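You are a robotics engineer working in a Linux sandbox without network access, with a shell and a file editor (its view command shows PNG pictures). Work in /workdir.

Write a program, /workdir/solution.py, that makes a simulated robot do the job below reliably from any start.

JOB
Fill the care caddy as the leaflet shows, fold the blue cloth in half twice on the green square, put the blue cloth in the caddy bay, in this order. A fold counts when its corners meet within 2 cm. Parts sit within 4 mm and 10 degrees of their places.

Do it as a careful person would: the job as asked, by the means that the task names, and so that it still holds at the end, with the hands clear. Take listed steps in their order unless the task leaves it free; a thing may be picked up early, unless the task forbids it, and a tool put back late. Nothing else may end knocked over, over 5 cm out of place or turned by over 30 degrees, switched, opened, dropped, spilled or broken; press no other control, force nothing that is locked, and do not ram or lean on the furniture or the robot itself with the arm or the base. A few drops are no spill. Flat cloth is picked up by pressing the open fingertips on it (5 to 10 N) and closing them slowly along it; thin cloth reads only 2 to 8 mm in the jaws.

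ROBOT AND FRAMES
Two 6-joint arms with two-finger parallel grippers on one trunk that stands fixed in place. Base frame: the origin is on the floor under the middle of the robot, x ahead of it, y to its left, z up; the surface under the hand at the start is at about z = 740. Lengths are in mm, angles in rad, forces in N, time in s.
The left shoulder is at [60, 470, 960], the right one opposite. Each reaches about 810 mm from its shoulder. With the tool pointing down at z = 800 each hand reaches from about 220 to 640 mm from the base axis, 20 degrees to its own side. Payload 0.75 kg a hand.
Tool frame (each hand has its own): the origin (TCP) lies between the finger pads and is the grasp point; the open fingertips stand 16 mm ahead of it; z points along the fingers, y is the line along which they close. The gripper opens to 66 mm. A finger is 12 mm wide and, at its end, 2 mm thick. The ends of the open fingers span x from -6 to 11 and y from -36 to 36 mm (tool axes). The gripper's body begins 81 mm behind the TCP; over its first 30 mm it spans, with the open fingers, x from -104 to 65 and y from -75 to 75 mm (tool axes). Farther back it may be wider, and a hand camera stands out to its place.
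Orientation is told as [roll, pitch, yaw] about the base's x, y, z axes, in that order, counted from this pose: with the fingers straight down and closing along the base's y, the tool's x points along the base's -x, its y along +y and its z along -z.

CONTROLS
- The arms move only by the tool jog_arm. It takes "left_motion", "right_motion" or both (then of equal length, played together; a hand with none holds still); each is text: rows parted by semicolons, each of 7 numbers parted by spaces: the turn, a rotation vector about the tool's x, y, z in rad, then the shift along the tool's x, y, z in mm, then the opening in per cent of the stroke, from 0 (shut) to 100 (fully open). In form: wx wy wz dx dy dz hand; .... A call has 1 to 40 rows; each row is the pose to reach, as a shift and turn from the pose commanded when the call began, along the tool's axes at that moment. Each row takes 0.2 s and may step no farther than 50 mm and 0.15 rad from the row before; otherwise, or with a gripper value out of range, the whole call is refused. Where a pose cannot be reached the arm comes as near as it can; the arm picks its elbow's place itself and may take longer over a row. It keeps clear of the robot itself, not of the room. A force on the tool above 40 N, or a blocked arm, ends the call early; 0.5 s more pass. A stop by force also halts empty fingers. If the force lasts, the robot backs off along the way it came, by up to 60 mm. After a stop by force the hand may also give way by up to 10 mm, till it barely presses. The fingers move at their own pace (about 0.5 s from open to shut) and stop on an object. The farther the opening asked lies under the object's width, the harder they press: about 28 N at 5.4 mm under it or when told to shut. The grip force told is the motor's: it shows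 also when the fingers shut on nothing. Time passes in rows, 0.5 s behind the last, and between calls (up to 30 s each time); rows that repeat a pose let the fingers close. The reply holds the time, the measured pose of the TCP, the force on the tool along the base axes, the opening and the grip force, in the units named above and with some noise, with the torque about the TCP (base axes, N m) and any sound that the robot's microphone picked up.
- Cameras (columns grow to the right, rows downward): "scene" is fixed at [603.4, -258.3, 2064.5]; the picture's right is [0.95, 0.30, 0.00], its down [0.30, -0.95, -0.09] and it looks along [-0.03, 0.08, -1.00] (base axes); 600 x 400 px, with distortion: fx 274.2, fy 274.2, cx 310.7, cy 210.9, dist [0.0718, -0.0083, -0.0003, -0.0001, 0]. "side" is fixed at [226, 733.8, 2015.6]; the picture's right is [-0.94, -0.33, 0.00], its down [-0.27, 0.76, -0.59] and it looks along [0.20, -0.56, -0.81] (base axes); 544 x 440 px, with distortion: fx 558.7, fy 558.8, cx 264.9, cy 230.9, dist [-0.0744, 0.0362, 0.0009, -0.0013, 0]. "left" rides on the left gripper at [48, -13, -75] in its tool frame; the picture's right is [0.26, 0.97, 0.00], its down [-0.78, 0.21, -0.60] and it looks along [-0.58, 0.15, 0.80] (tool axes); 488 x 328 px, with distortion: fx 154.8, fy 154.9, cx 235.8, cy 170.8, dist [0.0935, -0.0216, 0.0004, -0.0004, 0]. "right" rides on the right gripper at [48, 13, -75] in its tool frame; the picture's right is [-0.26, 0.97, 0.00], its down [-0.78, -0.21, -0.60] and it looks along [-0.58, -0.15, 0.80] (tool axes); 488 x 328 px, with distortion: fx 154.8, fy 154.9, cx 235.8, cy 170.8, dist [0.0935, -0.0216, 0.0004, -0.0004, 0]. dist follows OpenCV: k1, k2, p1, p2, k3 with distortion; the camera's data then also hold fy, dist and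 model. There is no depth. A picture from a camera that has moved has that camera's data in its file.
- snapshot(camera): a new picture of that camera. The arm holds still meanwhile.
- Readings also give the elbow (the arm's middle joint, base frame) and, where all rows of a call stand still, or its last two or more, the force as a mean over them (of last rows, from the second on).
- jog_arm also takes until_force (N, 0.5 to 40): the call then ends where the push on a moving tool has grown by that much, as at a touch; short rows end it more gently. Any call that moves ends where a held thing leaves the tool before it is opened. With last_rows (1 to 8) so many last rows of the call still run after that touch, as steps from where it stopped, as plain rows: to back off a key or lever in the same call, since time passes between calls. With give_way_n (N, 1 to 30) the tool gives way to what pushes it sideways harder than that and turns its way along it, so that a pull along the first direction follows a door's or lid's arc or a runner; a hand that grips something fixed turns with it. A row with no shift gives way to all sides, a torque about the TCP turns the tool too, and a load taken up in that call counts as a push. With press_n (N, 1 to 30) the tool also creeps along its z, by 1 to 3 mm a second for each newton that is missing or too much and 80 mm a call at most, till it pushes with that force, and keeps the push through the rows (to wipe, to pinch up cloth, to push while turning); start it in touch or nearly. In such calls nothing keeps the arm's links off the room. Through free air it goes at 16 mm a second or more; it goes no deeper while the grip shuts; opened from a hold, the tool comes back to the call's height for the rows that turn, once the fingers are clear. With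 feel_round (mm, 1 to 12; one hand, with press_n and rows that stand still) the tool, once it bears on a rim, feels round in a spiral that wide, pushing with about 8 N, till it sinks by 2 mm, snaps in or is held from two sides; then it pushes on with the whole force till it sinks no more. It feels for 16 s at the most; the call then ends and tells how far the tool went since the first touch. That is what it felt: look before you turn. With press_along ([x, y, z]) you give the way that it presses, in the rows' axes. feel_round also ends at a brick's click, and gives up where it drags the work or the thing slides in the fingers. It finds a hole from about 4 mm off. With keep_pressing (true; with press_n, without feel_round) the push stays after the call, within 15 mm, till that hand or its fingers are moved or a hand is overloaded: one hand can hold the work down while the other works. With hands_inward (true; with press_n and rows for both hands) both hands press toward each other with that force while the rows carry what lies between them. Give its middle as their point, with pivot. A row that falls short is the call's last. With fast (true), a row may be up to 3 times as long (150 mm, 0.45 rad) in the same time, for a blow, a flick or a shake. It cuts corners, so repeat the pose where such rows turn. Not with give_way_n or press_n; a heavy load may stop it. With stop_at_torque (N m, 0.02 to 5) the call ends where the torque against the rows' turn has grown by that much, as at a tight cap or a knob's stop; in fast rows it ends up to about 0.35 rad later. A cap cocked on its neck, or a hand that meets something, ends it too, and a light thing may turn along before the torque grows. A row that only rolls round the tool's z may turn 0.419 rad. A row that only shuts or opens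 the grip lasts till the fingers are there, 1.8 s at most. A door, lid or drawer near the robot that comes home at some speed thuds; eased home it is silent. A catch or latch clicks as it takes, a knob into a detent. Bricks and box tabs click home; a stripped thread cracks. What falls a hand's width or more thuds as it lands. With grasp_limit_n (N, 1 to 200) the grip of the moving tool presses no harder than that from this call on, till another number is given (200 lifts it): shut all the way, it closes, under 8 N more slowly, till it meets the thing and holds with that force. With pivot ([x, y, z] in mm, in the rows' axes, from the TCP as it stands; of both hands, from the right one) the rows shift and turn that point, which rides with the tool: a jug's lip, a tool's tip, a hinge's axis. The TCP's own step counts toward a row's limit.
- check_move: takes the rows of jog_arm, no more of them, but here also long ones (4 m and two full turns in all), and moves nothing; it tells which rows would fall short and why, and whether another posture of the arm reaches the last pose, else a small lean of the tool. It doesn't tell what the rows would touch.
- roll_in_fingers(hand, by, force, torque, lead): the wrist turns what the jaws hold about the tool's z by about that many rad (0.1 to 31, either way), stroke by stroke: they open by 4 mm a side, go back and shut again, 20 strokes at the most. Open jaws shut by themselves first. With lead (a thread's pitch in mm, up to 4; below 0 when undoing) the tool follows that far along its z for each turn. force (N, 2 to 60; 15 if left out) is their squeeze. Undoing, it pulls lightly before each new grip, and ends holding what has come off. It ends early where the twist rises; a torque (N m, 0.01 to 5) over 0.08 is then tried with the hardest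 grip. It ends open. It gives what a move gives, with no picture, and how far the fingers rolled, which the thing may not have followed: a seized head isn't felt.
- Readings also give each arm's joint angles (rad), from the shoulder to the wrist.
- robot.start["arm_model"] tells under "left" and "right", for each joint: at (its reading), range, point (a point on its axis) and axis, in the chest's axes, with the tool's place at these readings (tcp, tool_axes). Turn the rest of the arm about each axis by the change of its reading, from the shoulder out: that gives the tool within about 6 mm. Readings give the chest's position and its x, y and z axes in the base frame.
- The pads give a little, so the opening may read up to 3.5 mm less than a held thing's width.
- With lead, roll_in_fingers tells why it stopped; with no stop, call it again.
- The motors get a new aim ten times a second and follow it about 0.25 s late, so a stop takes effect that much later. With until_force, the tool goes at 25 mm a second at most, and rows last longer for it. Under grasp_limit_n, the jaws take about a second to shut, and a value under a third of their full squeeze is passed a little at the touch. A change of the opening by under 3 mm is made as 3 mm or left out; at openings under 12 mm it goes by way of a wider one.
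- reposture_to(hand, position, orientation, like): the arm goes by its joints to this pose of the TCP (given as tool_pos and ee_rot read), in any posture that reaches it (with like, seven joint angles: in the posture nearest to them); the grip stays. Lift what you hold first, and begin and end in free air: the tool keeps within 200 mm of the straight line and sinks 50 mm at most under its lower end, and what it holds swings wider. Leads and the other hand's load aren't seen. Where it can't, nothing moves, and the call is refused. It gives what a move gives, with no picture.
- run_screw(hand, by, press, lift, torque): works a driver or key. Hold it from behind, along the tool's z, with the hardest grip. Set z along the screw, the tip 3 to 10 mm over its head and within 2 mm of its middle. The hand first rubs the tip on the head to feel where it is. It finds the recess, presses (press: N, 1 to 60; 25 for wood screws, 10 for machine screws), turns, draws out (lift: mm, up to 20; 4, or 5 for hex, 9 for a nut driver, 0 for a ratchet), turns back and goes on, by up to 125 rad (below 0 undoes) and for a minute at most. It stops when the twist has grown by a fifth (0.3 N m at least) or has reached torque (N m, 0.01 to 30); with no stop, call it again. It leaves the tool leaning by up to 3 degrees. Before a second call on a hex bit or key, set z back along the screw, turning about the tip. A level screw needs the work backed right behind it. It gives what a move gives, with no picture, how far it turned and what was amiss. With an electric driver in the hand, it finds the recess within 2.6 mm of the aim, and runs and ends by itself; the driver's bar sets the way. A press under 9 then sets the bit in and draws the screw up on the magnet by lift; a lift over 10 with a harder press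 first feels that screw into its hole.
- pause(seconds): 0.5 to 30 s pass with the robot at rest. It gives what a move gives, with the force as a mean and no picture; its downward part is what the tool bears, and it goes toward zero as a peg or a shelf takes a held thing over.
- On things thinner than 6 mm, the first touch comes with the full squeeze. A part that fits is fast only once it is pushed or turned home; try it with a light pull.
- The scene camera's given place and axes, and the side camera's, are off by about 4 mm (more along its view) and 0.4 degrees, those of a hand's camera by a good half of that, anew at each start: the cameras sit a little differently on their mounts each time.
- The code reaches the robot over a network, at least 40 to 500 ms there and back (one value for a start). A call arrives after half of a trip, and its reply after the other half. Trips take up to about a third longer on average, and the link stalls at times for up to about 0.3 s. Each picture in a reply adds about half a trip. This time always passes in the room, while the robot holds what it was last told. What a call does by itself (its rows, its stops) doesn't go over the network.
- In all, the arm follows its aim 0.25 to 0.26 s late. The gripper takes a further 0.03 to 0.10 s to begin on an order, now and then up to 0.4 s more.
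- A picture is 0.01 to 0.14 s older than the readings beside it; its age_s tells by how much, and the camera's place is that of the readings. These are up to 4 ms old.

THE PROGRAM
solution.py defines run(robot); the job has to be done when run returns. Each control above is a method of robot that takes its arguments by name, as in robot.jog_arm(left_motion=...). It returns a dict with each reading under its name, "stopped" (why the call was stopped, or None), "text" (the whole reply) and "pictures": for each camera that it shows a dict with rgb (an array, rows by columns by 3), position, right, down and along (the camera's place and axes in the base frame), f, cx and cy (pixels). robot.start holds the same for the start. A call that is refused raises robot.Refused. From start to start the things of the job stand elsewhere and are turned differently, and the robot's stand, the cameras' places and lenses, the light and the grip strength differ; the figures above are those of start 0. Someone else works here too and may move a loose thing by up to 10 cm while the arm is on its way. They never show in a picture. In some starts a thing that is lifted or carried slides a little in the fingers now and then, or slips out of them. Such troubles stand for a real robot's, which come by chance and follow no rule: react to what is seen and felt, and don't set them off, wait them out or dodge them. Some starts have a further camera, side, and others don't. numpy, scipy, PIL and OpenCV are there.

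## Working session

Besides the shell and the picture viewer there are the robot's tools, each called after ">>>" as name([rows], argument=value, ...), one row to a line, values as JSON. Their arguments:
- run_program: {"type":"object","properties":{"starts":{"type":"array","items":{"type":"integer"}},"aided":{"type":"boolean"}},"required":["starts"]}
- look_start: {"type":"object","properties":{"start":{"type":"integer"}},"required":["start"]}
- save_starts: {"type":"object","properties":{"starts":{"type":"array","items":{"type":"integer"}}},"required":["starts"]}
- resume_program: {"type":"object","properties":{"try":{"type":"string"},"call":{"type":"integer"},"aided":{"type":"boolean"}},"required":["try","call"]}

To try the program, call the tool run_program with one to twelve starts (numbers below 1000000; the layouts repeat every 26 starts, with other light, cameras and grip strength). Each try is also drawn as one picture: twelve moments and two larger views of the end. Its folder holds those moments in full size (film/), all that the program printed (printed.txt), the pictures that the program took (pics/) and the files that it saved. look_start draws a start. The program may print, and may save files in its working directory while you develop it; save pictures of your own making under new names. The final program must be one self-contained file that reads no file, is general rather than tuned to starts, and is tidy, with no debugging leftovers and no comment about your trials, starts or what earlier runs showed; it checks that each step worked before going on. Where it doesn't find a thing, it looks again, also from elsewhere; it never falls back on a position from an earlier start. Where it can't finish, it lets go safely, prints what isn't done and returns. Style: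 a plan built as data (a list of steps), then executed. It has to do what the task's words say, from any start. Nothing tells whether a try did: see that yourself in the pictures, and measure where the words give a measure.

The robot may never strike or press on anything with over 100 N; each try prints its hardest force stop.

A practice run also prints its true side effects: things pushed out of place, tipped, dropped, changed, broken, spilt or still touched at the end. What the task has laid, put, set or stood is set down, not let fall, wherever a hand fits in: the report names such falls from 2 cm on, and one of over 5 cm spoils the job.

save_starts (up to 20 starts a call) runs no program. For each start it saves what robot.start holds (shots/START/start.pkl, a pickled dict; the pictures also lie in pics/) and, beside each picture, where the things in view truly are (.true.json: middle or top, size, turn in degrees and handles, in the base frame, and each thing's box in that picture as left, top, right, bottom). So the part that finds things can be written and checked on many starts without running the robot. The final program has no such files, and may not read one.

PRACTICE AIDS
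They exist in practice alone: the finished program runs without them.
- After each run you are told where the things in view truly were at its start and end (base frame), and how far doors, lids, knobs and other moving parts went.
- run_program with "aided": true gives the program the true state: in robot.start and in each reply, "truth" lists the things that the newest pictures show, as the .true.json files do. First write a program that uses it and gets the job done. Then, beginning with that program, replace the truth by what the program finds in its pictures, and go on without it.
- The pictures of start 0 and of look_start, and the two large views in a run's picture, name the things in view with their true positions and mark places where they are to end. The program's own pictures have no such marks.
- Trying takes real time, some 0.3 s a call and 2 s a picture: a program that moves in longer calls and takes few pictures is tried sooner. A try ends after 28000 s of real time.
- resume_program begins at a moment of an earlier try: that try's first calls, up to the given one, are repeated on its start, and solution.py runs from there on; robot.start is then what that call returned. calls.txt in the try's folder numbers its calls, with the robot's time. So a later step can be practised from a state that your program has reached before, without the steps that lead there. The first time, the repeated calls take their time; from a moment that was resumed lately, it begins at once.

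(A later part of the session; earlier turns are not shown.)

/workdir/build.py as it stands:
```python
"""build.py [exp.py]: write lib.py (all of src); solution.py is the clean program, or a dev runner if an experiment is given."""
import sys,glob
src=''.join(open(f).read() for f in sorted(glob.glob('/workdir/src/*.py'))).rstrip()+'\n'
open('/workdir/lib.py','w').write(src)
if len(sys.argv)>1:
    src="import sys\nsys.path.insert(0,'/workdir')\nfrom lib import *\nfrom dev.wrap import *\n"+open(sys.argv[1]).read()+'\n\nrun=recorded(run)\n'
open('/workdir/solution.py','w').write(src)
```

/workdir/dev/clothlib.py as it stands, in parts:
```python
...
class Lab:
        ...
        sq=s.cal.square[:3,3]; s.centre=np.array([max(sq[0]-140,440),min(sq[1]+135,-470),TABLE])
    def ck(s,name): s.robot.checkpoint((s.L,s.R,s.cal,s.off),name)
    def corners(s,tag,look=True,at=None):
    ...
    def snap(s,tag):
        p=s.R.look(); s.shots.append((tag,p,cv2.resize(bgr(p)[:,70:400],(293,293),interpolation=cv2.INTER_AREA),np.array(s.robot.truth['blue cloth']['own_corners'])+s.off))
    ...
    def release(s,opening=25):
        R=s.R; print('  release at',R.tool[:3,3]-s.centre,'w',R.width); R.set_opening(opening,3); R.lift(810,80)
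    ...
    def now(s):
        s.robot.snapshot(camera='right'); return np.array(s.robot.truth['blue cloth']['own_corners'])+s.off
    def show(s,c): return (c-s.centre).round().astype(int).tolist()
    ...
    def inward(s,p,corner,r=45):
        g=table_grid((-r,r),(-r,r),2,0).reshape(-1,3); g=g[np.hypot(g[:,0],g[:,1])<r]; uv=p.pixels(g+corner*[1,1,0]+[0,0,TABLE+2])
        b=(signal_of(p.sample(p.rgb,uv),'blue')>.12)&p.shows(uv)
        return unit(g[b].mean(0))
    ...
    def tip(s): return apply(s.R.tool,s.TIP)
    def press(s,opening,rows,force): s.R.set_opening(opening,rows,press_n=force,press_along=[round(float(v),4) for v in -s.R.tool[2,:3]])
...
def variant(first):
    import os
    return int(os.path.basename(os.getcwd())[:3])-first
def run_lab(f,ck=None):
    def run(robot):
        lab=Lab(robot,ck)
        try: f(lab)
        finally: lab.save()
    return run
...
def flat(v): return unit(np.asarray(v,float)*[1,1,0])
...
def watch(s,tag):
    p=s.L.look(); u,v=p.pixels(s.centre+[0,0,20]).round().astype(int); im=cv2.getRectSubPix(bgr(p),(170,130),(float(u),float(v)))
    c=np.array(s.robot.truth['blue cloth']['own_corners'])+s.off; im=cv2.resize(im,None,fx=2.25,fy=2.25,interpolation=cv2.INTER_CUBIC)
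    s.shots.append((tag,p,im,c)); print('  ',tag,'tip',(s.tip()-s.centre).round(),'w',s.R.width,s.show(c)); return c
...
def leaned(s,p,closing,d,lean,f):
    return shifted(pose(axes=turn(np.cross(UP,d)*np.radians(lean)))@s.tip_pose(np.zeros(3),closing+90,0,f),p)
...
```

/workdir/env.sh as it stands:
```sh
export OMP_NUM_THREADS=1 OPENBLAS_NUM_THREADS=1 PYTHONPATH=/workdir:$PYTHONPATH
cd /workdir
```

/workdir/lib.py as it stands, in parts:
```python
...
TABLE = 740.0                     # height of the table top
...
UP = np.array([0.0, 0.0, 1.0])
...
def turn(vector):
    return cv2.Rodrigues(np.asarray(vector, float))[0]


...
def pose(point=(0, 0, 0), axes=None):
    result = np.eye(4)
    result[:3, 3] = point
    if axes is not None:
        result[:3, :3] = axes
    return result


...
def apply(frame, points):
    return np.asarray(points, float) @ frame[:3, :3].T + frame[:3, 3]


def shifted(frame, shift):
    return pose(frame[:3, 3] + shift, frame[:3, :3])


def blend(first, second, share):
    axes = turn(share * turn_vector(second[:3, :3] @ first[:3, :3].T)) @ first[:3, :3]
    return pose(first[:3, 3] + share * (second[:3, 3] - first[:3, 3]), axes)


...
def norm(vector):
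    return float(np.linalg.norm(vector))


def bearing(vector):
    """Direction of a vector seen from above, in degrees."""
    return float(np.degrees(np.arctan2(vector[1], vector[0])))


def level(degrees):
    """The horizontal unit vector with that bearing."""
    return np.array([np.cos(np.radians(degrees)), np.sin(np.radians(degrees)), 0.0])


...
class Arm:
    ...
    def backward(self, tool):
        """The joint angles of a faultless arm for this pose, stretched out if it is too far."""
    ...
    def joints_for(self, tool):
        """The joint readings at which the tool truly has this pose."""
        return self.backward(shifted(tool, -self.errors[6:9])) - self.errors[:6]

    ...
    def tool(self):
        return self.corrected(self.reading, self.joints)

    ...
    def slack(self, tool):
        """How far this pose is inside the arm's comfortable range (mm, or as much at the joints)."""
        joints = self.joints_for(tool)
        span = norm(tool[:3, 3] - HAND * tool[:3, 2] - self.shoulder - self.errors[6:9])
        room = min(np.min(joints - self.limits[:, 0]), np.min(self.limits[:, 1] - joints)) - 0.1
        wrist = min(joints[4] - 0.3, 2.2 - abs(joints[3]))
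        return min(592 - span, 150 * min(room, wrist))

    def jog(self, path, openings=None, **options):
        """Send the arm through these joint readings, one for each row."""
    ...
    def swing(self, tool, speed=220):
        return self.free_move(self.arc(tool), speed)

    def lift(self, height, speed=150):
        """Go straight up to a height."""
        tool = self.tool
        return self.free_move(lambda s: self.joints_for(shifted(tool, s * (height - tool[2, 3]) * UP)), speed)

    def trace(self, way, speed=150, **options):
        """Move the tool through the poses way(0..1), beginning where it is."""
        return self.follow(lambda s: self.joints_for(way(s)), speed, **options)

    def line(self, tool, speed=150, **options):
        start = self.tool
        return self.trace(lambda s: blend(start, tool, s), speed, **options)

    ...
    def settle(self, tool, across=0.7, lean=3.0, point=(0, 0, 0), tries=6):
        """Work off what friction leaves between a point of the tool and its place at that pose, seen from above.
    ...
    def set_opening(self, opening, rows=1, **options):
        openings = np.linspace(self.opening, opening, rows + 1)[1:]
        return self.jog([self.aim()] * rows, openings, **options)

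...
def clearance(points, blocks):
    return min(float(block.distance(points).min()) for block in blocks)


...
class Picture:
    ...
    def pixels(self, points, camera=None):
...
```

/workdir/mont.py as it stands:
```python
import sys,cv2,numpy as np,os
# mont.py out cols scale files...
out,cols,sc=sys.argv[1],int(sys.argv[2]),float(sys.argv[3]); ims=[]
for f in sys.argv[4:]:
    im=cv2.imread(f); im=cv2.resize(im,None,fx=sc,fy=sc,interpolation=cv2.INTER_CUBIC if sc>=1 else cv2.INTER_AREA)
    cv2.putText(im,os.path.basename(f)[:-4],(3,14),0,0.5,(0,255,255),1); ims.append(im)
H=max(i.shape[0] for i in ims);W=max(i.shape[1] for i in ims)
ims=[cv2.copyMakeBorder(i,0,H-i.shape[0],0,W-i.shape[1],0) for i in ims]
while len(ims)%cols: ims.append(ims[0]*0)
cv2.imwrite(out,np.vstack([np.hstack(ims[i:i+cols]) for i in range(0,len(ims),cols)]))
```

```bash
. /workdir/env.sh; cat >> dev/clothlib.py <<'E'
def tipped(s,p,d,lean,f):
    """closing along d, the back of the tool leaning towards d"""
    return leaned(s,p,bearing(d),d,lean,f)
def pinch4(s,T,W,inward,shift,force=7,rows=10):
    """the hand goes inward by shift while closing"""
    R=s.R; R.opening=W; R.swing(shifted(T,[0,0,45])); R.line(T,80); R.settle(T,2.5,.3,s.TIP,tries=3); p=apply(T,s.TIP)
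    s.press(W,10,force); a=s.tip(); S=R.command; t=np.arange(1,rows+1)/rows
    R.jog([R.backward(shifted(S,inward*shift*min(1,u+.1)*1.1)) for u in t],W*(1-t),press_n=force,press_along=[0,0,1])
    s.info='w %.1f drift %s moved %s'%(R.width,(a-p)[:2].round(),(s.tip()-a)[:2].round()); return R.width>.8
def corner_over(s,c,inw,goal,out,W=46,inset=35,shift=23,apex=110,lean=40,short=48,h=17,via=(0,0,0),tag='',snap=True,speed=80,opening=40,sharp=.0):
    R=s.R; p=np.r_[(c+inset*inw)[:2],TABLE+9]; e=np.r_[(goal-short*out)[:2],TABLE+h]
    f=min((0,1),key=lambda f:-min(R.slack(tipped(s,p,inw,0,f)),R.slack(tipped(s,e,out,lean,f)),20)+max(abs(R.joints_for(tipped(s,p,inw,0,f))[5]),abs(R.joints_for(tipped(s,e,out,lean,f))[5])))
    ok=pinch4(s,tipped(s,p,inw,0,f),W,inw,shift); G=tipped(s,e,out,lean,f); print(tag,s.info,'slack %.0f'%R.slack(G))
    if not ok: s.release(W); return False
    a=s.tip(); S=R.tool
    def way(u):
        th=np.pi*u; q=a+(e-a)*((1-sharp)*(1-np.cos(th))/2+sharp*u)+np.sin(th)*(UP*(apex-h/2)+via); T=blend(S,G,u); return shifted(T,q-apply(T,s.TIP))
    R.trace(way,speed); R.settle(G,2,3,s.TIP,tries=2)
    if snap: s.snap(tag+' held'); print('   held',(s.tip()-e).round(),s.show(s.shots[-1][3]))
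    R.set_opening(opening,1); R.line(shifted(R.tool,-60*R.tool[:3,2]),80); return True
def gaps(c): return 'GAPS %.0f %.0f'%(norm(c[3]-c[2]),norm(c[0]-c[1]))
E
cat > exp/cloth12.py <<'E'
from dev.clothlib import *
SETS=[dict(first=3,k1=dict(),k2=dict(apex=85,W=42,inset=30,shift=21,short=42)),dict(first=0,k1=dict(),k2=dict(apex=85,W=42,inset=30,shift=21,short=42))]
def main(s):
    s.cols=4; P=SETS[variant(26)]; A=P['first']; B=3-A; D={3:2,0:1}[A]; C=3-D
    c=s.now(); print(s.centre,s.show(c)); O=c.mean(0); outD,outC=flat(c[D]-O),flat(c[C]-O)
    corner_over(s,c[A],flat(O-c[A]),c[D],outD,tag='A',**P['k1']); c=s.corners('one'); s.ck()
    inw=s.inward(s.shots[-1][1],c[B],35); print('inward',bearing(inw),bearing(outC))
    corner_over(s,c[B],inw,c[C],outC,tag='B',**P['k2']); c=s.corners('two'); print(gaps(c))
run=run_lab(main,'/workdir/runs/008_start24/ck_0047.pkl')
E
python build.py exp/cloth12.py
```

```text
(no output)
```

>>> resume_program(try="008_start24", call=47, aided=true)

```text
start 24: the program ran to its end; ended at 166 s after 15 calls; force stops 0; side effects: none; picture: runs/026_start24/film.png
truly, at the start (base frame, mm): grease tub middle [373.0, 199.0, 764.0], turned 75.0 degrees; oil bottle middle [365.0, 24.0, 785.0], turned -178.0 degrees; red nozzle brush middle [331.0, -69.0, 793.0], turned -57.0 degrees; yellow nozzle brush middle [345.0, -159.0, 793.0], turned -97.0 degrees; purple nozzle brush middle [284.0, -88.0, 793.0], turned -58.0 degrees; grease tub lid middle [318.0, 100.0, 746.0], turned 104.0 degrees; oil bottle cap middle [329.0, -208.0, 749.0], turned 140.0 degrees; blue cloth middle [506.0, -219.0, 741.0], its own corners [[357.0, -76.0, 741.0], [363.0, -357.0, 741.0], [646.0, -356.0, 741.0], [641.0, -76.0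, 743.0]], 100% lying open; green square top [577.0, -565.0, 740.0], turned 90.0 degrees; caddy bay top [512.0, 50.0, 744.0], turned 90.0 degrees; care caddy middle [512.0, 105.0, 750.0], turned -90.0 degrees; caddy leaflet middle [747.0, 32.0, 873.0], turned -91.0 degrees
truly, at the end (base frame, mm): grease tub middle [373.0, 199.0, 764.0], turned 75.0 degrees; oil bottle middle [365.0, 24.0, 785.0], turned -178.0 degrees; red nozzle brush middle [331.0, -69.0, 793.0], turned -57.0 degrees; yellow nozzle brush middle [345.0, -159.0, 793.0], turned -97.0 degrees; purple nozzle brush middle [284.0, -88.0, 793.0], turned -58.0 degrees; grease tub lid middle [318.0, 100.0, 746.0], turned 104.0 degrees; oil bottle cap middle [328.0, -212.0, 749.0], turned -88.0 degrees; blue cloth middle [478.0, -526.0, 746.0], its own corners [[468.0, -384.0, 741.0], [313.0, -576.0, 741.0], [591.0, -630.0, 741.0], [570.0, -623.0, 769.0]], 61% lying open; green square top [577.0, -565.0, 740.0], turned 90.0 degrees; caddy bay top [512.0, 50.0, 744.0], turned 90.0 degrees; fuse carton middle [562.0, 663.0, 750.0], turned -96.0 degrees; white spares box right front ear middle [480.0, 770.0, 741.0], turned to -0.0 degrees (shut 90.0, open 0.0); care caddy middle [512.0, 105.0, 750.0], turned -90.0 degrees; filter cartridge middle [652.0, 668.0, 750.0], turned -90.0 degrees
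truly, parts that move: white spares box right front ear turns from 90 (shut) to 0 (open) degrees: -0 at the start, -0 to -0 on the way, -0 at the end
[ 440. -470.  740.] [[-135, 150, 1], [-139, -131, 1], [144, -139, 1], [146, 142, 3]]
A w 2.5 drift [2. 1.] moved [-12. -10.] slack -37
   [55] None ['right hand out of reach, approached as far as the arm can: row 21 (row 21: joint 2 at its end (1 is at the shoulder); short by 7.0 mm and 0.052 rad)']
   held [-1.  2. 35.] [[30, 86, 1], [-125, -106, 1], [153, -160, 1], [107, -90, 49]]
   [60] None ['right hand out of reach, approached as far as the arm can: row 2 (row 2: joint 2 at its end (1 is at the shoulder); short by 5.0 mm and 0.0 rad)']
one [[30, 86, 1], [-125, -106, 1], [153, -160, 1], [132, -153, 29]] top 773.0 open 0.61
Traceback (most recent call last):
  File "/workdir/dev/wrap.py", line 25, in g
    try: f(r)
         ~^^^
  File "/workdir/dev/clothlib.py", line 99, in run
    try: f(lab)
         ~^^^^^
  File "solution.py", line 10, in main
    corner_over(s,c[A],flat(O-c[A]),c[D],outD,tag='A',**P['k1']); c=s.corners('one'); s.ck()
                                                                                      ~~~~^^
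TypeError: Lab.ck() missing 1 required positional argument: 'name'
calls 15 wall 39 cpu 1
```

>>> resume_program(try="008_start24", call=47, aided=true)

```text
start 24: the program ran to its end; ended at 163 s after 9 calls; force stops 0; side effects: none; picture: runs/027_start24/film.png
truly, at the start (base frame, mm): grease tub middle [373.0, 199.0, 764.0], turned 75.0 degrees; oil bottle middle [365.0, 24.0, 785.0], turned -178.0 degrees; red nozzle brush middle [331.0, -69.0, 793.0], turned -57.0 degrees; yellow nozzle brush middle [345.0, -159.0, 793.0], turned -97.0 degrees; purple nozzle brush middle [284.0, -88.0, 793.0], turned -58.0 degrees; grease tub lid middle [318.0, 100.0, 746.0], turned 104.0 degrees; oil bottle cap middle [329.0, -208.0, 749.0], turned 140.0 degrees; blue cloth middle [506.0, -219.0, 741.0], its own corners [[357.0, -76.0, 741.0], [363.0, -357.0, 741.0], [646.0, -356.0, 741.0], [641.0, -76.0, 743.0]], 100% lying open; green square top [577.0, -565.0, 740.0], turned 90.0 degrees; caddy bay top [512.0, 50.0, 744.0], turned 90.0 degrees; care caddy middle [512.0, 105.0, 750.0], turned -90.0 degrees; caddy leaflet middle [747.0, 32.0, 873.0], turned -91.0 degrees
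truly, at the end (base frame, mm): grease tub middle [373.0, 199.0, 764.0], turned 75.0 degrees; oil bottle middle [365.0, 24.0, 785.0], turned -178.0 degrees; red nozzle brush middle [331.0, -69.0, 793.0], turned -57.0 degrees; yellow nozzle brush middle [345.0, -159.0, 793.0], turned -97.0 degrees; purple nozzle brush middle [284.0, -88.0, 793.0], turned -58.0 degrees; grease tub lid middle [318.0, 100.0, 746.0], turned 104.0 degrees; oil bottle cap middle [328.0, -212.0, 749.0], turned -88.0 degrees; blue cloth middle [443.0, -465.0, 741.0], its own corners [[309.0, -330.0, 741.0], [294.0, -594.0, 741.0], [578.0, -606.0, 741.0], [580.0, -325.0, 743.0]], 100% lying open; green square top [577.0, -565.0, 740.0], turned 90.0 degrees; caddy bay top [512.0, 50.0, 744.0], turned 90.0 degrees; fuse carton middle [562.0, 663.0, 750.0], turned -96.0 degrees; white spares box right front ear middle [480.0, 770.0, 741.0], turned to -0.0 degrees (shut 90.0, open 0.0); care caddy middle [512.0, 105.0, 750.0], turned -90.0 degrees; filter cartridge middle [652.0, 668.0, 750.0], turned -90.0 degrees
truly, parts that move: white spares box right front ear turns from 90 (shut) to 0 (open) degrees: -0 at the start, -0 to -0 on the way, -0 at the end
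[ 440. -470.  740.] [[-135, 150, 1], [-139, -131, 1], [144, -139, 1], [146, 142, 3]]
A w 0.0 drift [ 0. -1.] moved [ 15. -15.] slack 66
  release at [-93.9 109.9  18.1] w 0.0
one [[-129, 140, 1], [-144, -124, 1], [140, -136, 1], [142, 145, 3]] top 750.0 open 1.0
Traceback (most recent call last):
  File "/workdir/dev/wrap.py", line 25, in g
    try: f(r)
         ~^^^
  File "/workdir/dev/clothlib.py", line 99, in run
    try: f(lab)
         ~^^^^^
  File "solution.py", line 10, in main
    corner_over(s,c[A],flat(O-c[A]),c[D],outD,tag='A',**P['k1']); c=s.corners('one'); s.ck()
                                                                                      ~~~~^^
TypeError: Lab.ck() missing 1 required positional argument: 'name'
calls 9 wall 21 cpu 1
```

```bash
. /workdir/env.sh; cat > t.py <<'E'
from dev.clothlib import *
n,(L,R,cal,off),tr,_=pickle.load(open('/workdir/runs/008_start24/ck_0047.pkl','rb'))
print(np.degrees(R.limits).round().tolist())
s=Lab.__new__(Lab); s.R=R
allp=np.vstack([HAND_POINTS])
print('max lean of the back of the tool towards psi (0 = away from shoulder), by radius')
for r in (230,260,300,340,380,420,460,500,540,570):
    row=[]
    for psi in (0,45,90,135,180):
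        best=-1
        for lean in range(0,75,5):
            Ts=[tipped(s,np.array([60+r,-470,757.]),level(psi),lean,f) for f in(0,1)]
            ok=[R.slack(T)>0 and clearance(apply(T,allp),ROBOT_BLOCKS)>10 and apply(T,allp)[:,2].min()>750 for T in Ts]
            if not any(ok): break
            best=lean
        row.append(best)
    print(r,row)
E
python t.py
```

```text
[[-175.0, 175.0], [-104.0, 70.0], [2.0, 178.0], [-175.0, 175.0], [-105.0, 126.0], [-175.0, 175.0]]
max lean of the back of the tool towards psi (0 = away from shoulder), by radius
230 [55, 55, 55, 5, 0]
260 [55, 55, 55, 10, 5]
300 [55, 55, 55, 55, 5]
340 [55, 55, 55, 55, 10]
380 [50, 55, 55, 55, 10]
420 [40, 50, 55, 55, 15]
460 [30, 40, 55, 55, 20]
500 [20, 30, 55, 55, 20]
540 [10, 15, 50, 55, 25]
570 [5, 5, 30, 55, 25]
```

```bash
. /workdir/env.sh; sed -i "s/def ck(s,name):/def ck(s,name=''):/; s/def gaps(c): .*/def gaps(c,pairs=((3,0),(2,1))): return 'GAPS '+' '.join(str((c[a]-c[b]).round()) for a,b in pairs)/" dev/clothlib.py
cat > exp/cloth12.py <<'E'
from dev.clothlib import *
SETS=[dict(first=3,k1=dict(shift=0),k2=dict(apex=85,W=46,inset=22,shift=0,short=36)),dict(first=2,k1=dict(shift=0,inset=22,short=36,apex=125),k2=dict(apex=105,W=46,inset=22,shift=0,short=36))]
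def main(s):
    s.cols=4; P=SETS[variant(28)]; A=P['first']; B=5-A; D=3-A; C=3-B
    c=s.now(); O=c.mean(0); outD,outC=flat(c[D]-O),flat(c[C]-O); inw=flat(O-c[A])
    corner_over(s,c[A],inw,c[D]-15*inw,outD,tag='A',**P['k1']); c=s.corners('one'); s.ck(); print(gaps(c))
    inw=s.inward(s.shots[-1][1],c[B],35); print('inward',bearing(inw),bearing(outC))
    corner_over(s,c[B],inw,c[C],outC,tag='B',**P['k2']); c=s.corners('two'); print(gaps(c))
run=run_lab(main,'/workdir/runs/008_start24/ck_0047.pkl')
E
python build.py exp/cloth12.py
```

```text
(no output)
```

>>> resume_program(try="008_start24", call=47, aided=true)

```text
start 24: the program ran to its end; ended at 202 s after 25 calls; force stops 0; side effects: none; picture: runs/028_start24/film.png
truly, at the start (base frame, mm): grease tub middle [373.0, 199.0, 764.0], turned 75.0 degrees; oil bottle middle [365.0, 24.0, 785.0], turned -178.0 degrees; red nozzle brush middle [331.0, -69.0, 793.0], turned -57.0 degrees; yellow nozzle brush middle [345.0, -159.0, 793.0], turned -97.0 degrees; purple nozzle brush middle [284.0, -88.0, 793.0], turned -58.0 degrees; grease tub lid middle [318.0, 100.0, 746.0], turned 104.0 degrees; oil bottle cap middle [329.0, -208.0, 749.0], turned 140.0 degrees; blue cloth middle [506.0, -219.0, 741.0], its own corners [[357.0, -76.0, 741.0], [363.0, -357.0, 741.0], [646.0, -356.0, 741.0], [641.0, -76.0, 743.0]], 100% lying open; green square top [577.0, -565.0, 740.0], turned 90.0 degrees; caddy bay top [512.0, 50.0, 744.0], turned 90.0 degrees; care caddy middle [512.0, 105.0, 750.0], turned -90.0 degrees; caddy leaflet middle [747.0, 32.0, 873.0], turned -91.0 degrees
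truly, at the end (base frame, mm): grease tub middle [373.0, 199.0, 764.0], turned 75.0 degrees; oil bottle middle [365.0, 24.0, 785.0], turned -178.0 degrees; red nozzle brush middle [331.0, -69.0, 793.0], turned -57.0 degrees; yellow nozzle brush middle [345.0, -159.0, 793.0], turned -97.0 degrees; purple nozzle brush middle [284.0, -88.0, 793.0], turned -58.0 degrees; grease tub lid middle [318.0, 100.0, 746.0], turned 104.0 degrees; oil bottle cap middle [328.0, -212.0, 749.0], turned -88.0 degrees; blue cloth middle [400.0, -433.0, 745.0], its own corners [[293.0, -297.0, 741.0], [330.0, -576.0, 741.0], [368.0, -534.0, 777.0], [405.0, -351.0, 743.0]], 54% lying open; green square top [577.0, -565.0, 740.0], turned 90.0 degrees; caddy bay top [512.0, 50.0, 744.0], turned 90.0 degrees; fuse carton middle [562.0, 663.0, 750.0], turned -96.0 degrees; white spares box right front ear middle [480.0, 770.0, 741.0], turned to -0.0 degrees (shut 90.0, open 0.0); care caddy middle [512.0, 105.0, 750.0], turned -90.0 degrees; filter cartridge middle [652.0, 668.0, 750.0], turned -90.0 degrees
truly, parts that move: white spares box right front ear turns from 90 (shut) to 0 (open) degrees: -0 at the start, -0 to -0 on the way, -0 at the end
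A w 2.5 drift [ 2. -0.] moved [2. 1.] slack 73
   [54] None ['right hand out of reach, approached as far as the arm can: row 18 (row 18: joint 6 at its end (1 is at the shoulder); short by 17.0 mm and 0.052 rad)']
   [56] None ['right hand out of reach, approached as far as the arm can: row 1 (row 1: joint 6 at its end (1 is at the shoulder); short by 11.0 mm and 0.087 rad)']
   held [40. -7. 85.] [[-149, 175, 1], [-98, -102, 1], [122, 20, 1], [-44, 115, 92]]
one [[-149, 175, 1], [-98, -102, 1], [123, 11, 1], [-37, 126, 3]] top 774.0 open 0.67
== checkpoint 61 
GAPS [112. -49.   2.] [221. 113.   0.]
inward -172.60917527329693 -136.33221985386965
B w 2.1 drift [ 3. -0.] moved [2. 1.] slack 61
   held [2. 1. 4.] [[-145, 173, 1], [-108, -106, 1], [-80, -75, 32], [-33, 119, 3]]
two [[-145, 173, 1], [-108, -106, 1], [-70, -64, 37], [-33, 119, 3]] top 777.0 open 0.54
GAPS [112. -54.   2.] [38. 42. 36.]
calls 25 wall 75 cpu 1
```

>>> resume_program(try="008_start24", call=47, aided=true)

```text
start 24: the program ran to its end; ended at 195 s after 23 calls; force stops 0; side effects: none; picture: runs/029_start24/film.png
truly, at the start (base frame, mm): grease tub middle [373.0, 199.0, 764.0], turned 75.0 degrees; oil bottle middle [365.0, 24.0, 785.0], turned -178.0 degrees; red nozzle brush middle [331.0, -69.0, 793.0], turned -57.0 degrees; yellow nozzle brush middle [345.0, -159.0, 793.0], turned -97.0 degrees; purple nozzle brush middle [284.0, -88.0, 793.0], turned -58.0 degrees; grease tub lid middle [318.0, 100.0, 746.0], turned 104.0 degrees; oil bottle cap middle [329.0, -208.0, 749.0], turned 140.0 degrees; blue cloth middle [506.0, -219.0, 741.0], its own corners [[357.0, -76.0, 741.0], [363.0, -357.0, 741.0], [646.0, -356.0, 741.0], [641.0, -76.0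, 743.0]], 100% lying open; green square top [577.0, -565.0, 740.0], turned 90.0 degrees; caddy bay top [512.0, 50.0, 744.0], turned 90.0 degrees; care caddy middle [512.0, 105.0, 750.0], turned -90.0 degrees; caddy leaflet middle [747.0, 32.0, 873.0], turned -91.0 degrees
truly, at the end (base frame, mm): grease tub middle [373.0, 199.0, 764.0], turned 75.0 degrees; oil bottle middle [365.0, 24.0, 785.0], turned -178.0 degrees; red nozzle brush middle [331.0, -69.0, 793.0], turned -57.0 degrees; yellow nozzle brush middle [345.0, -159.0, 793.0], turned -97.0 degrees; purple nozzle brush middle [284.0, -88.0, 793.0], turned -58.0 degrees; grease tub lid middle [318.0, 100.0, 746.0], turned 104.0 degrees; oil bottle cap middle [328.0, -212.0, 749.0], turned -88.0 degrees; blue cloth middle [420.0, -442.0, 744.0], its own corners [[282.0, -338.0, 741.0], [363.0, -608.0, 741.0], [571.0, -467.0, 741.0], [355.0, -331.0, 757.0]], 67% lying open; green square top [577.0, -565.0, 740.0], turned 90.0 degrees; caddy bay top [512.0, 50.0, 744.0], turned 90.0 degrees; fuse carton middle [562.0, 663.0, 750.0], turned -96.0 degrees; white spares box right front ear middle [480.0, 770.0, 741.0], turned to -0.0 degrees (shut 90.0, open 0.0); care caddy middle [512.0, 105.0, 750.0], turned -90.0 degrees; filter cartridge middle [652.0, 668.0, 750.0], turned -90.0 degrees
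truly, parts that move: white spares box right front ear turns from 90 (shut) to 0 (open) degrees: -0 at the start, -0 to -0 on the way, -0 at the end
A w 0.0 drift [2. 0.] moved [2. 0.] slack 69
  release at [ 133.8 -121.2   16.2] w 0.0
one [[-117, 131, 1], [-116, -150, 1], [153, -149, 1], [166, 123, 3]] top 751.0 open 1.0
== checkpoint 57 
GAPS [283.  -8.   2.] [269.   1.   0.]
inward -94.17243542401144 133.88858108958019
B w 1.9 drift [3. 0.] moved [ 3. -0.] slack 68
   [63] None ['right hand out of reach, approached as far as the arm can: row 20 (row 20: joint 6 at its end (1 is at the shoulder); short by 8.0 mm and 0.035 rad)']
   [65] None ['right hand out of reach, approached as far as the arm can: row 1 (row 1: joint 6 at its end (1 is at the shoulder); short by 6.0 mm and 0.035 rad)']
   held [45. -4. 75.] [[-157, 132, 1], [-75, -138, 1], [132, 7, 1], [-51, 117, 102]]
two [[-156, 132, 1], [-75, -138, 1], [133, 3, 1], [-83, 139, 17]] top 765.0 open 0.67
GAPS [73.  7. 16.] [208. 141.   0.]
calls 23 wall 70 cpu 1
```

```bash
. /workdir/env.sh; cat > exp/cloth13.py <<'E'
from dev.clothlib import *
def main(s):
    R=s.R; s.cols=8; V=variant(30); rng=np.random.default_rng(V)
    combos=[(W,o) for W in(46,56,64) for o in(-10,2,14)]
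    c=s.now()
    for n in range(36):
        k=(0,2,1,3)[n%4]; W,o=combos[(n//4+n%4*2)%9]; force=7
        O=c.mean(0); inw=flat(O-c[k]); p=np.r_[(c[k]+(o+W/2)*inw)[:2],TABLE+9]
        f=min((0,1),key=lambda f:abs(R.joints_for(tipped(s,p,inw,0,f))[5])); T=tipped(s,p,inw,0,f)
        R.opening=W; R.swing(shifted(T,[0,0,35])); R.line(T,90); R.settle(T,3,.4,s.TIP,tries=2); s.press(W,8,force); a=s.tip(); tilt=np.degrees(R.tool[:3,1]@inw*R.tool[2,1]); s.press(0,10,force); w=R.width
        R.line(shifted(R.tool,UP*28+inw*8),80); s.snap(f'{n} c{k} W{W} o{o}'); c1=s.shots[-1][3]; t=s.tip(); w1=R.width
        p_=s.shots[-1][1]; u,v=p_.pixels(t); s.shots[-1]=(s.shots[-1][0],p_,cv2.resize(cv2.getRectSubPix(bgr(p_),(80,60),(float(u),float(v))),None,fx=1.8,fy=1.8,interpolation=cv2.INTER_CUBIC),c1)
        rel=lambda q,t:np.round([(q-t)@inw,(q-t)@np.cross(UP,inw),q[2]-t[2]]).astype(int).tolist()
        print(f'{n} c{k} W{W} o{o} ({(a-c[k])@inw-W/2:.0f}) tilt {tilt:.1f} w {w:.1f} {w1:.1f} corner',rel(c1[k],t),'opp',rel(c1[(k+2)%4],c[(k+2)%4])[0])
        R.line(shifted(R.tool,-UP*14-inw*(8+(10 if w1>.8 else 0))),80); R.set_opening(W,2); R.lift(800,100); c=s.now()
        if s.robot.truth['blue cloth']['lies_open']<.97: print('not flat',s.show(c)); break
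run=run_lab(main,'/workdir/runs/008_start24/ck_0047.pkl')
E
python build.py exp/cloth13.py
```

```text
(no output)
```

>>> resume_program(try="008_start24", call=47, aided=true)

```text
start 24: the program ran to its end; ended at 564 s after 214 calls; force stops 0; side effects: none; picture: runs/030_start24/film.png
truly, at the start (base frame, mm): grease tub middle [373.0, 199.0, 764.0], turned 75.0 degrees; oil bottle middle [365.0, 24.0, 785.0], turned -178.0 degrees; red nozzle brush middle [331.0, -69.0, 793.0], turned -57.0 degrees; yellow nozzle brush middle [345.0, -159.0, 793.0], turned -97.0 degrees; purple nozzle brush middle [284.0, -88.0, 793.0], turned -58.0 degrees; grease tub lid middle [318.0, 100.0, 746.0], turned 104.0 degrees; oil bottle cap middle [329.0, -208.0, 749.0], turned 140.0 degrees; blue cloth middle [506.0, -219.0, 741.0], its own corners [[357.0, -76.0, 741.0], [363.0, -357.0, 741.0], [646.0, -356.0, 741.0], [641.0, -76.0, 743.0]], 100% lying open; green square top [577.0, -565.0, 740.0], turned 90.0 degrees; caddy bay top [512.0, 50.0, 744.0], turned 90.0 degrees; care caddy middle [512.0, 105.0, 750.0], turned -90.0 degrees; caddy leaflet middle [747.0, 32.0, 873.0], turned -91.0 degrees
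truly, at the end (base frame, mm): grease tub middle [373.0, 199.0, 764.0], turned 75.0 degrees; oil bottle middle [365.0, 24.0, 785.0], turned -178.0 degrees; red nozzle brush middle [331.0, -69.0, 793.0], turned -57.0 degrees; yellow nozzle brush middle [345.0, -159.0, 793.0], turned -97.0 degrees; purple nozzle brush middle [284.0, -88.0, 793.0], turned -58.0 degrees; grease tub lid middle [318.0, 100.0, 746.0], turned 104.0 degrees; oil bottle cap middle [328.0, -212.0, 749.0], turned -88.0 degrees; blue cloth middle [485.0, -504.0, 742.0], its own corners [[340.0, -374.0, 741.0], [375.0, -588.0, 752.0], [614.0, -637.0, 741.0], [604.0, -377.0, 751.0]], 96% lying open; green square top [577.0, -565.0, 740.0], turned 90.0 degrees; caddy bay top [512.0, 50.0, 744.0], turned 90.0 degrees; fuse carton middle [562.0, 663.0, 750.0], turned -96.0 degrees; white spares box right front ear middle [480.0, 770.0, 741.0], turned to -0.0 degrees (shut 90.0, open 0.0); care caddy middle [512.0, 105.0, 750.0], turned -90.0 degrees; filter cartridge middle [652.0, 668.0, 750.0], turned -90.0 degrees
truly, parts that move: white spares box right front ear turns from 90 (shut) to 0 (open) degrees: -0 at the start, -0 to -0 on the way, -0 at the end
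0 c0 W46 o-10 (-9) tilt 0.1 w 1.9 1.9 corner [-2, -6, 11] opp -29
1 c2 W46 o14 (12) tilt -0.0 w 5.2 2.3 corner [1, -1, -10] opp -24
2 c1 W56 o2 (2) tilt -0.1 w 2.7 2.5 corner [-5, -5, -8] opp -20
3 c3 W64 o-10 (-13) tilt -0.4 w 2.5 2.5 corner [-2, 1, 7] opp -35
   [99] stopped in row 4 (right hand): the held thing left the tool; the commanded pose is now the measured one ['stopped in row 4 (right hand): the held thing left the tool; the commanded pose is now the measured one']
4 c0 W46 o2 (2) tilt -0.2 w 1.7 0.0 corner [-53, -1, -31] opp -23
5 c2 W56 o-10 (-12) tilt -0.5 w 2.3 2.3 corner [2, 1, 1] opp -24
6 c1 W56 o14 (13) tilt -0.1 w 2.7 2.7 corner [-12, -3, -14] opp -22
7 c3 W64 o2 (-0) tilt -0.4 w 3.1 3.1 corner [-8, 1, -8] opp -26
   [143] stopped in row 4 (right hand): the held thing left the tool; the commanded pose is now the measured one ['stopped in row 4 (right hand): the held thing left the tool; the commanded pose is now the measured one']
8 c0 W46 o14 (14) tilt -0.1 w 0.0 0.0 corner [-58, 1, -29] opp -16
9 c2 W56 o2 (-1) tilt -0.5 w 2.3 2.3 corner [1, 2, -3] opp -23
10 c1 W64 o-10 (-9) tilt 0.2 w 3.6 2.3 corner [1, -5, 9] opp -20
11 c3 W64 o14 (12) tilt -0.5 w 2.3 2.3 corner [-14, 6, 3] opp -18
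12 c0 W56 o-10 (-9) tilt -0.0 w 2.7 2.1 corner [-2, 3, -1] opp -26
13 c2 W56 o14 (14) tilt 0.0 w 2.9 2.7 corner [-2, 9, -15] opp -30
14 c1 W64 o2 (3) tilt 0.2 w 3.1 3.1 corner [-12, -1, -6] opp -20
15 c3 W46 o-10 (-11) tilt 0.2 w 2.3 2.3 corner [-2, 3, 13] opp -18
16 c0 W56 o2 (1) tilt -0.3 w 2.3 2.3 corner [-2, -10, -1] opp -6
17 c2 W64 o-10 (-12) tilt -0.5 w 2.1 1.9 corner [1, 6, 2] opp -20
18 c1 W64 o14 (15) tilt 0.1 w 2.3 2.3 corner [-19, 6, -13] opp -23
not flat [[-98, 96, 1], [-63, -118, 12], [176, -167, 1], [166, 93, 11]]
calls 214 wall 510 cpu 4
```

View /workdir/runs/030_start24/shots.png

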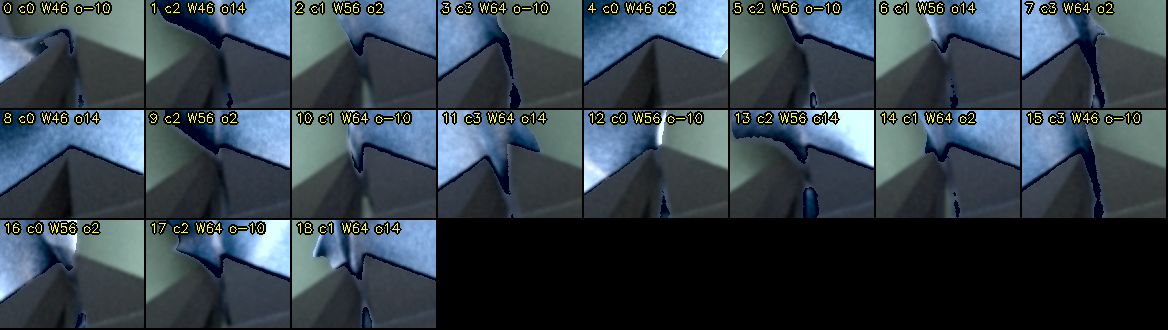

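```bash
. /workdir/env.sh; cat > exp/cloth13.py <<'E'
from dev.clothlib import *
def main(s):
    R=s.R; s.cols=8
    combos=[(i,sh) for i in(22,29,36) for sh in(0,1)]
    c=s.now()
    for n in range(24):
        k=(0,2,1,3)[n%4]; inner,sh=combos[(n//4+n%4//2*3)%6]; force=7; o=-10; W=inner-o
        O=c.mean(0); inw=flat(O-c[k]); p=np.r_[(c[k]+(o+W/2)*inw)[:2],TABLE+9]
        f=min((0,1),key=lambda f:abs(R.joints_for(tipped(s,p,inw,0,f))[5])); T=tipped(s,p,inw,0,f)
        R.opening=W; R.swing(shifted(T,[0,0,35])); R.line(T,90); R.settle(T,3,.4,s.TIP,tries=2); s.press(W,8,force); a=s.tip(); S=R.command; t=np.arange(1,11)/10
        R.jog([R.backward(shifted(S,inw*sh*W/2*min(1,u+.1)*1.15)) for u in t],W*(1-t),press_n=force,press_along=[0,0,1]); w=R.width; moved=(s.tip()-a)@inw
        R.line(shifted(R.tool,UP*32+inw*10),80); c1=s.now(); t=s.tip(); w1=R.width
        rel=lambda q,t:np.round([(q-t)@inw,(q-t)@np.cross(UP,inw),q[2]-t[2]]).astype(int).tolist()
        print(f'{n} c{k} in{inner} ({(a-c[k])@inw+W/2:.0f}) moved {moved:.0f} w {w:.1f} {w1:.1f} corner',rel(c1[k],t),'opp',rel(c1[(k+2)%4],c[(k+2)%4])[0])
        R.line(shifted(R.tool,-UP*16-inw*(10+(15 if w1>.8 else 0))),80); R.set_opening(W,2); R.lift(800,100); c=s.now()
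        if s.robot.truth['blue cloth']['lies_open']<.97: print('not flat',s.show(c)); break
    s.corners('end')
run=run_lab(main,'/workdir/runs/008_start24/ck_0047.pkl')
E
python build.py exp/cloth13.py
```

```text
(no output)
```

>>> resume_program(try="008_start24", call=47, aided=true)

```text
start 24: the program ran to its end; ended at 635 s after 267 calls; force stops 0; side effects: none; picture: runs/031_start24/film.png
truly, at the start (base frame, mm): grease tub middle [373.0, 199.0, 764.0], turned 75.0 degrees; oil bottle middle [365.0, 24.0, 785.0], turned -178.0 degrees; red nozzle brush middle [331.0, -69.0, 793.0], turned -57.0 degrees; yellow nozzle brush middle [345.0, -159.0, 793.0], turned -97.0 degrees; purple nozzle brush middle [284.0, -88.0, 793.0], turned -58.0 degrees; grease tub lid middle [318.0, 100.0, 746.0], turned 104.0 degrees; oil bottle cap middle [329.0, -208.0, 749.0], turned 140.0 degrees; blue cloth middle [506.0, -219.0, 741.0], its own corners [[357.0, -76.0, 741.0], [363.0, -357.0, 741.0], [646.0, -356.0, 741.0], [641.0, -76.0, 743.0]], 100% lying open; green square top [577.0, -565.0, 740.0], turned 90.0 degrees; caddy bay top [512.0, 50.0, 744.0], turned 90.0 degrees; care caddy middle [512.0, 105.0, 750.0], turned -90.0 degrees; caddy leaflet middle [747.0, 32.0, 873.0], turned -91.0 degrees
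truly, at the end (base frame, mm): grease tub middle [373.0, 199.0, 764.0], turned 75.0 degrees; oil bottle middle [365.0, 24.0, 785.0], turned -178.0 degrees; red nozzle brush middle [331.0, -69.0, 793.0], turned -57.0 degrees; yellow nozzle brush middle [345.0, -159.0, 793.0], turned -97.0 degrees; purple nozzle brush middle [284.0, -88.0, 793.0], turned -58.0 degrees; grease tub lid middle [318.0, 100.0, 746.0], turned 104.0 degrees; oil bottle cap middle [328.0, -212.0, 749.0], turned -88.0 degrees; blue cloth middle [486.0, -467.0, 741.0], its own corners [[354.0, -320.0, 742.0], [341.0, -585.0, 741.0], [609.0, -606.0, 756.0], [628.0, -338.0, 751.0]], 100% lying open; green square top [577.0, -565.0, 740.0], turned 90.0 degrees; caddy bay top [512.0, 50.0, 744.0], turned 90.0 degrees; fuse carton middle [562.0, 663.0, 750.0], turned -96.0 degrees; white spares box right front ear middle [480.0, 770.0, 741.0], turned to -0.0 degrees (shut 90.0, open 0.0); care caddy middle [512.0, 105.0, 750.0], turned -90.0 degrees; filter cartridge middle [652.0, 668.0, 750.0], turned -90.0 degrees
truly, parts that move: white spares box right front ear turns from 90 (shut) to 0 (open) degrees: -0 at the start, -0 to -0 on the way, -0 at the end
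0 c0 in22 (23) moved -1 w 0.0 0.0 corner [-31, 1, -42] opp -22
1 c2 in22 (21) moved -1 w 0.0 0.0 corner [-26, 1, -28] opp -19
2 c1 in29 (29) moved 20 w 2.1 2.1 corner [1, 1, -1] opp -5
3 c3 in29 (25) moved 12 w 1.7 1.5 corner [-1, 2, 7] opp -11
4 c0 in22 (23) moved 15 w 0.0 0.0 corner [-37, 3, -42] opp -6
5 c2 in22 (19) moved 9 w 0.0 0.0 corner [-36, 2, -27] opp -11
6 c1 in36 (36) moved -0 w 2.1 1.9 corner [1, -2, 8] opp -21
7 c3 in36 (34) moved -2 w 1.9 1.9 corner [0, 3, 27] opp -19
8 c0 in29 (29) moved -1 w 1.9 1.9 corner [-1, 0, 3] opp -25
9 c2 in29 (27) moved -0 w 1.9 1.9 corner [2, -5, 12] opp -25
10 c1 in36 (37) moved 23 w 2.5 2.3 corner [1, 0, 6] opp -2
11 c3 in36 (33) moved 16 w 2.1 1.9 corner [-1, 2, 7] opp -7
12 c0 in29 (29) moved 18 w 1.9 1.7 corner [-2, 1, -1] opp -5
13 c2 in29 (26) moved 14 w 1.9 1.9 corner [2, -5, 13] opp -15
14 c1 in22 (21) moved 2 w 2.3 2.1 corner [1, -2, -1] opp -10
15 c3 in22 (22) moved -1 w 1.9 1.9 corner [-1, 3, 21] opp -14
16 c0 in36 (36) moved 3 w 2.1 1.9 corner [-2, -2, 10] opp -25
17 c2 in36 (34) moved -0 w 2.3 2.1 corner [2, -6, 14] opp -26
18 c1 in22 (23) moved 14 w 1.9 1.9 corner [1, 1, 0] opp -1
19 c3 in22 (20) moved 10 w 1.5 1.5 corner [-2, 1, 9] opp -5
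20 c0 in36 (36) moved 22 w 1.9 1.9 corner [-2, -1, 8] opp -10
21 c2 in36 (35) moved 16 w 1.9 1.9 corner [2, 2, 24] opp -11
22 c1 in29 (29) moved 2 w 2.5 2.5 corner [1, -2, 0] opp -14
23 c3 in29 (26) moved -4 w 1.9 1.9 corner [-1, 1, 21] opp -19
end [[-84, 150, 2], [-97, -115, 1], [171, -136, 16], [190, 132, 11]] top 756.0 open 1.0
calls 267 wall 491 cpu 4
```

```bash
. /workdir/env.sh; cat >> dev/clothlib.py <<'E'
def corner_over(s,c,inw,goal,out,inner=34,outer=-10,sh=1,apex=110,lean=20,short=28,h=14,via=(0,0,0),tag='',snap=True,speed=80,opening=30,sharp=.0,force=7,watchn=0):
    R=s.R; W=inner-outer; p=np.r_[(c+(outer+W/2)*inw)[:2],TABLE+9]; e=np.r_[(goal-short*out)[:2],TABLE+h]
    def path(a,S,f):
        G0=tipped(s,e,out,0,f)
        def way(u):
            th=np.pi*u; q=a+(e-a)*((1-sharp)*(1-np.cos(th))/2+sharp*u)+np.sin(th)*(UP*(apex-h/2)+via); T=blend(S,G0,min(1,u/.85))
            T=pose(axes=turn(np.cross(UP,out)*np.radians(lean)*np.clip(2.5*u-1.5,0,1)))@T
            return shifted(T,q-apply(T,s.TIP))
        return way
    def worst(f):
        way=path(p,tipped(s,p,inw,0,f),f); J=np.array([R.joints_for(way(u)) for u in np.linspace(0,1,21)])
        return min(min(R.slack(way(u)) for u in np.linspace(0,1,21)),30)-abs(J[:,5]).max()-1000*(abs(np.diff(J,axis=0)).max()>1.5)
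    f=max((0,1),key=worst); T=tipped(s,p,inw,0,f)
    for t in range(2):
        R.opening=W; R.swing(shifted(T,[0,0,35])); R.line(T,90); R.settle(T,2.5,.4,s.TIP,tries=3); s.press(W,8,force); S=R.command; t=np.arange(1,11)/10
        R.jog([R.backward(shifted(S,inw*sh*W/2*min(1,u+.1)*1.15)) for u in t],W*(1-t),press_n=force,press_along=[0,0,1]); print(tag,'w',R.width,'slack %.0f'%worst(f))
        if R.width>.8: break
        s.release(W); return False
    way=path(s.tip(),R.tool,f)
    if watchn:
        for k in range(watchn): R.trace(lambda u:way((k+u)/watchn),speed); watch(s,f'{tag}{k}')
    else: R.trace(way,speed)
    R.settle(way(1),2,3,s.TIP,tries=2)
    if snap: s.snap(tag+' held'); print('   held w',R.width,(s.tip()-e).round(),s.show(s.shots[-1][3]))
    R.set_opening(opening,1); R.line(shifted(R.tool,-60*R.tool[:3,2]),80); return True
E
cat > exp/cloth12.py <<'E'
from dev.clothlib import *
SETS=[dict(first=3,k1=dict(),k2=dict(apex=90)),dict(first=2,k1=dict(apex=130,lean=0),k2=dict(apex=110,lean=0))]
def main(s):
    s.cols=4; P=SETS[variant(32)]; A=P['first']; B=5-A; D=3-A; C=3-B
    c=s.now(); O=c.mean(0); outD,outC=flat(c[D]-O),flat(c[C]-O); inw=flat(O-c[A])
    corner_over(s,c[A],inw,c[D]-5*inw,outD,tag='A',**P['k1']); c=s.corners('one'); s.ck(); print(gaps(c))
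    inw=s.inward(s.shots[-1][1],c[B],35); print('inward',bearing(inw),bearing(outC))
    corner_over(s,c[B],inw,c[C],outC,tag='B',**P['k2']); c=s.corners('two'); print(gaps(c))
run=run_lab(main,'/workdir/runs/008_start24/ck_0047.pkl')
E
python build.py exp/cloth12.py
```

```text
(no output)
```

>>> resume_program(try="008_start24", call=47, aided=true)

```text
start 24: the program ran to its end; ended at 200 s after 25 calls; force stops 0; side effects: none; picture: runs/032_start24/film.png
truly, at the start (base frame, mm): grease tub middle [373.0, 199.0, 764.0], turned 75.0 degrees; oil bottle middle [365.0, 24.0, 785.0], turned -178.0 degrees; red nozzle brush middle [331.0, -69.0, 793.0], turned -57.0 degrees; yellow nozzle brush middle [345.0, -159.0, 793.0], turned -97.0 degrees; purple nozzle brush middle [284.0, -88.0, 793.0], turned -58.0 degrees; grease tub lid middle [318.0, 100.0, 746.0], turned 104.0 degrees; oil bottle cap middle [329.0, -208.0, 749.0], turned 140.0 degrees; blue cloth middle [506.0, -219.0, 741.0], its own corners [[357.0, -76.0, 741.0], [363.0, -357.0, 741.0], [646.0, -356.0, 741.0], [641.0, -76.0, 743.0]], 100% lying open; green square top [577.0, -565.0, 740.0], turned 90.0 degrees; caddy bay top [512.0, 50.0, 744.0], turned 90.0 degrees; care caddy middle [512.0, 105.0, 750.0], turned -90.0 degrees; caddy leaflet middle [747.0, 32.0, 873.0], turned -91.0 degrees
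truly, at the end (base frame, mm): grease tub middle [373.0, 199.0, 764.0], turned 75.0 degrees; oil bottle middle [365.0, 24.0, 785.0], turned -178.0 degrees; red nozzle brush middle [331.0, -69.0, 793.0], turned -57.0 degrees; yellow nozzle brush middle [345.0, -159.0, 793.0], turned -97.0 degrees; purple nozzle brush middle [284.0, -88.0, 793.0], turned -58.0 degrees; grease tub lid middle [318.0, 100.0, 746.0], turned 104.0 degrees; oil bottle cap middle [328.0, -212.0, 749.0], turned -88.0 degrees; blue cloth middle [367.0, -507.0, 748.0], its own corners [[257.0, -405.0, 741.0], [405.0, -612.0, 741.0], [330.0, -621.0, 756.0], [317.0, -413.0, 743.0]], 42% lying open; green square top [577.0, -565.0, 740.0], turned 90.0 degrees; caddy bay top [512.0, 50.0, 744.0], turned 90.0 degrees; fuse carton middle [562.0, 663.0, 750.0], turned -96.0 degrees; white spares box right front ear middle [480.0, 770.0, 741.0], turned to -0.0 degrees (shut 90.0, open 0.0); care caddy middle [512.0, 105.0, 750.0], turned -90.0 degrees; filter cartridge middle [652.0, 668.0, 750.0], turned -90.0 degrees
truly, parts that move: white spares box right front ear turns from 90 (shut) to 0 (open) degrees: -0 at the start, -0 to -0 on the way, -0 at the end
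A w 1.7 slack 28
   held w 1.7 [-1. -1.  2.] [[-185, 144, 1], [-107, -127, 1], [20, -89, 3], [-117, 133, 22]]
one [[-185, 144, 1], [-107, -127, 1], [21, -90, 3], [-124, 135, 2]] top 760.0 open 0.65
== checkpoint 60 
GAPS [61. -9.  1.] [128.  37.   2.]
inward 99.08232164658851 -136.33221985386965
B w 4.2 slack 21
   held w 3.6 [-1.  1.  4.] [[-181, 65, 1], [-33, -141, 1], [-72, -115, 24], [-121, 57, 3]]
two [[-181, 65, 1], [-33, -142, 1], [-108, -151, 16], [-121, 57, 3]] top 778.0 open 0.42
GAPS [60. -8.  2.] [-75.  -9.  15.]
calls 25 wall 59 cpu 1
```

>>> resume_program(try="008_start24", call=47, aided=true)

```text
start 24: the program ran to its end; ended at 201 s after 23 calls; force stops 0; side effects: none; picture: runs/033_start24/film.png
truly, at the start (base frame, mm): grease tub middle [373.0, 199.0, 764.0], turned 75.0 degrees; oil bottle middle [365.0, 24.0, 785.0], turned -178.0 degrees; red nozzle brush middle [331.0, -69.0, 793.0], turned -57.0 degrees; yellow nozzle brush middle [345.0, -159.0, 793.0], turned -97.0 degrees; purple nozzle brush middle [284.0, -88.0, 793.0], turned -58.0 degrees; grease tub lid middle [318.0, 100.0, 746.0], turned 104.0 degrees; oil bottle cap middle [329.0, -208.0, 749.0], turned 140.0 degrees; blue cloth middle [506.0, -219.0, 741.0], its own corners [[357.0, -76.0, 741.0], [363.0, -357.0, 741.0], [646.0, -356.0, 741.0], [641.0, -76.0, 743.0]], 100% lying open; green square top [577.0, -565.0, 740.0], turned 90.0 degrees; caddy bay top [512.0, 50.0, 744.0], turned 90.0 degrees; care caddy middle [512.0, 105.0, 750.0], turned -90.0 degrees; caddy leaflet middle [747.0, 32.0, 873.0], turned -91.0 degrees
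truly, at the end (base frame, mm): grease tub middle [373.0, 199.0, 764.0], turned 75.0 degrees; oil bottle middle [365.0, 24.0, 785.0], turned -178.0 degrees; red nozzle brush middle [331.0, -69.0, 793.0], turned -57.0 degrees; yellow nozzle brush middle [345.0, -159.0, 793.0], turned -97.0 degrees; purple nozzle brush middle [284.0, -88.0, 793.0], turned -58.0 degrees; grease tub lid middle [318.0, 100.0, 746.0], turned 104.0 degrees; oil bottle cap middle [328.0, -212.0, 749.0], turned -88.0 degrees; blue cloth middle [384.0, -466.0, 745.0], its own corners [[302.0, -319.0, 741.0], [286.0, -601.0, 741.0], [324.0, -559.0, 742.0], [373.0, -351.0, 751.0]], 57% lying open; green square top [577.0, -565.0, 740.0], turned 90.0 degrees; caddy bay top [512.0, 50.0, 744.0], turned 90.0 degrees; fuse carton middle [562.0, 663.0, 750.0], turned -96.0 degrees; white spares box right front ear middle [480.0, 770.0, 741.0], turned to -0.0 degrees (shut 90.0, open 0.0); care caddy middle [512.0, 105.0, 750.0], turned -90.0 degrees; filter cartridge middle [652.0, 668.0, 750.0], turned -90.0 degrees
truly, parts that move: white spares box right front ear turns from 90 (shut) to 0 (open) degrees: -0 at the start, -0 to -0 on the way, -0 at the end
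A w 1.9 slack 27
   held w 1.9 [ 0. -1.  4.] [[-74, 131, 1], [-180, -130, 1], [-119, -110, 31], [98, 18, 1]]
one [[-74, 131, 1], [-180, -130, 1], [-135, -111, 3], [98, 18, 1]] top 768.0 open 0.62
== checkpoint 58 
GAPS [ 172. -113.    0.] [45. 19.  2.]
inward -128.18690643826787 133.88858108958019
B w 7.8 slack 28
   held w 1.7 [-1. -1.  2.] [[-136, 151, 1], [-152, -131, 1], [-114, -89, 2], [-39, 123, 26]]
two [[-136, 151, 1], [-152, -131, 1], [-114, -89, 2], [-65, 119, 11]] top 779.0 open 0.57
GAPS [ 71. -32.  10.] [38. 42.  1.]
calls 23 wall 69 cpu 1
```

```bash
. /workdir/env.sh; python mont.py v/b.png 1 1 runs/032_start24/shots.png runs/033_start24/shots.png
```

```text
(no output)
```

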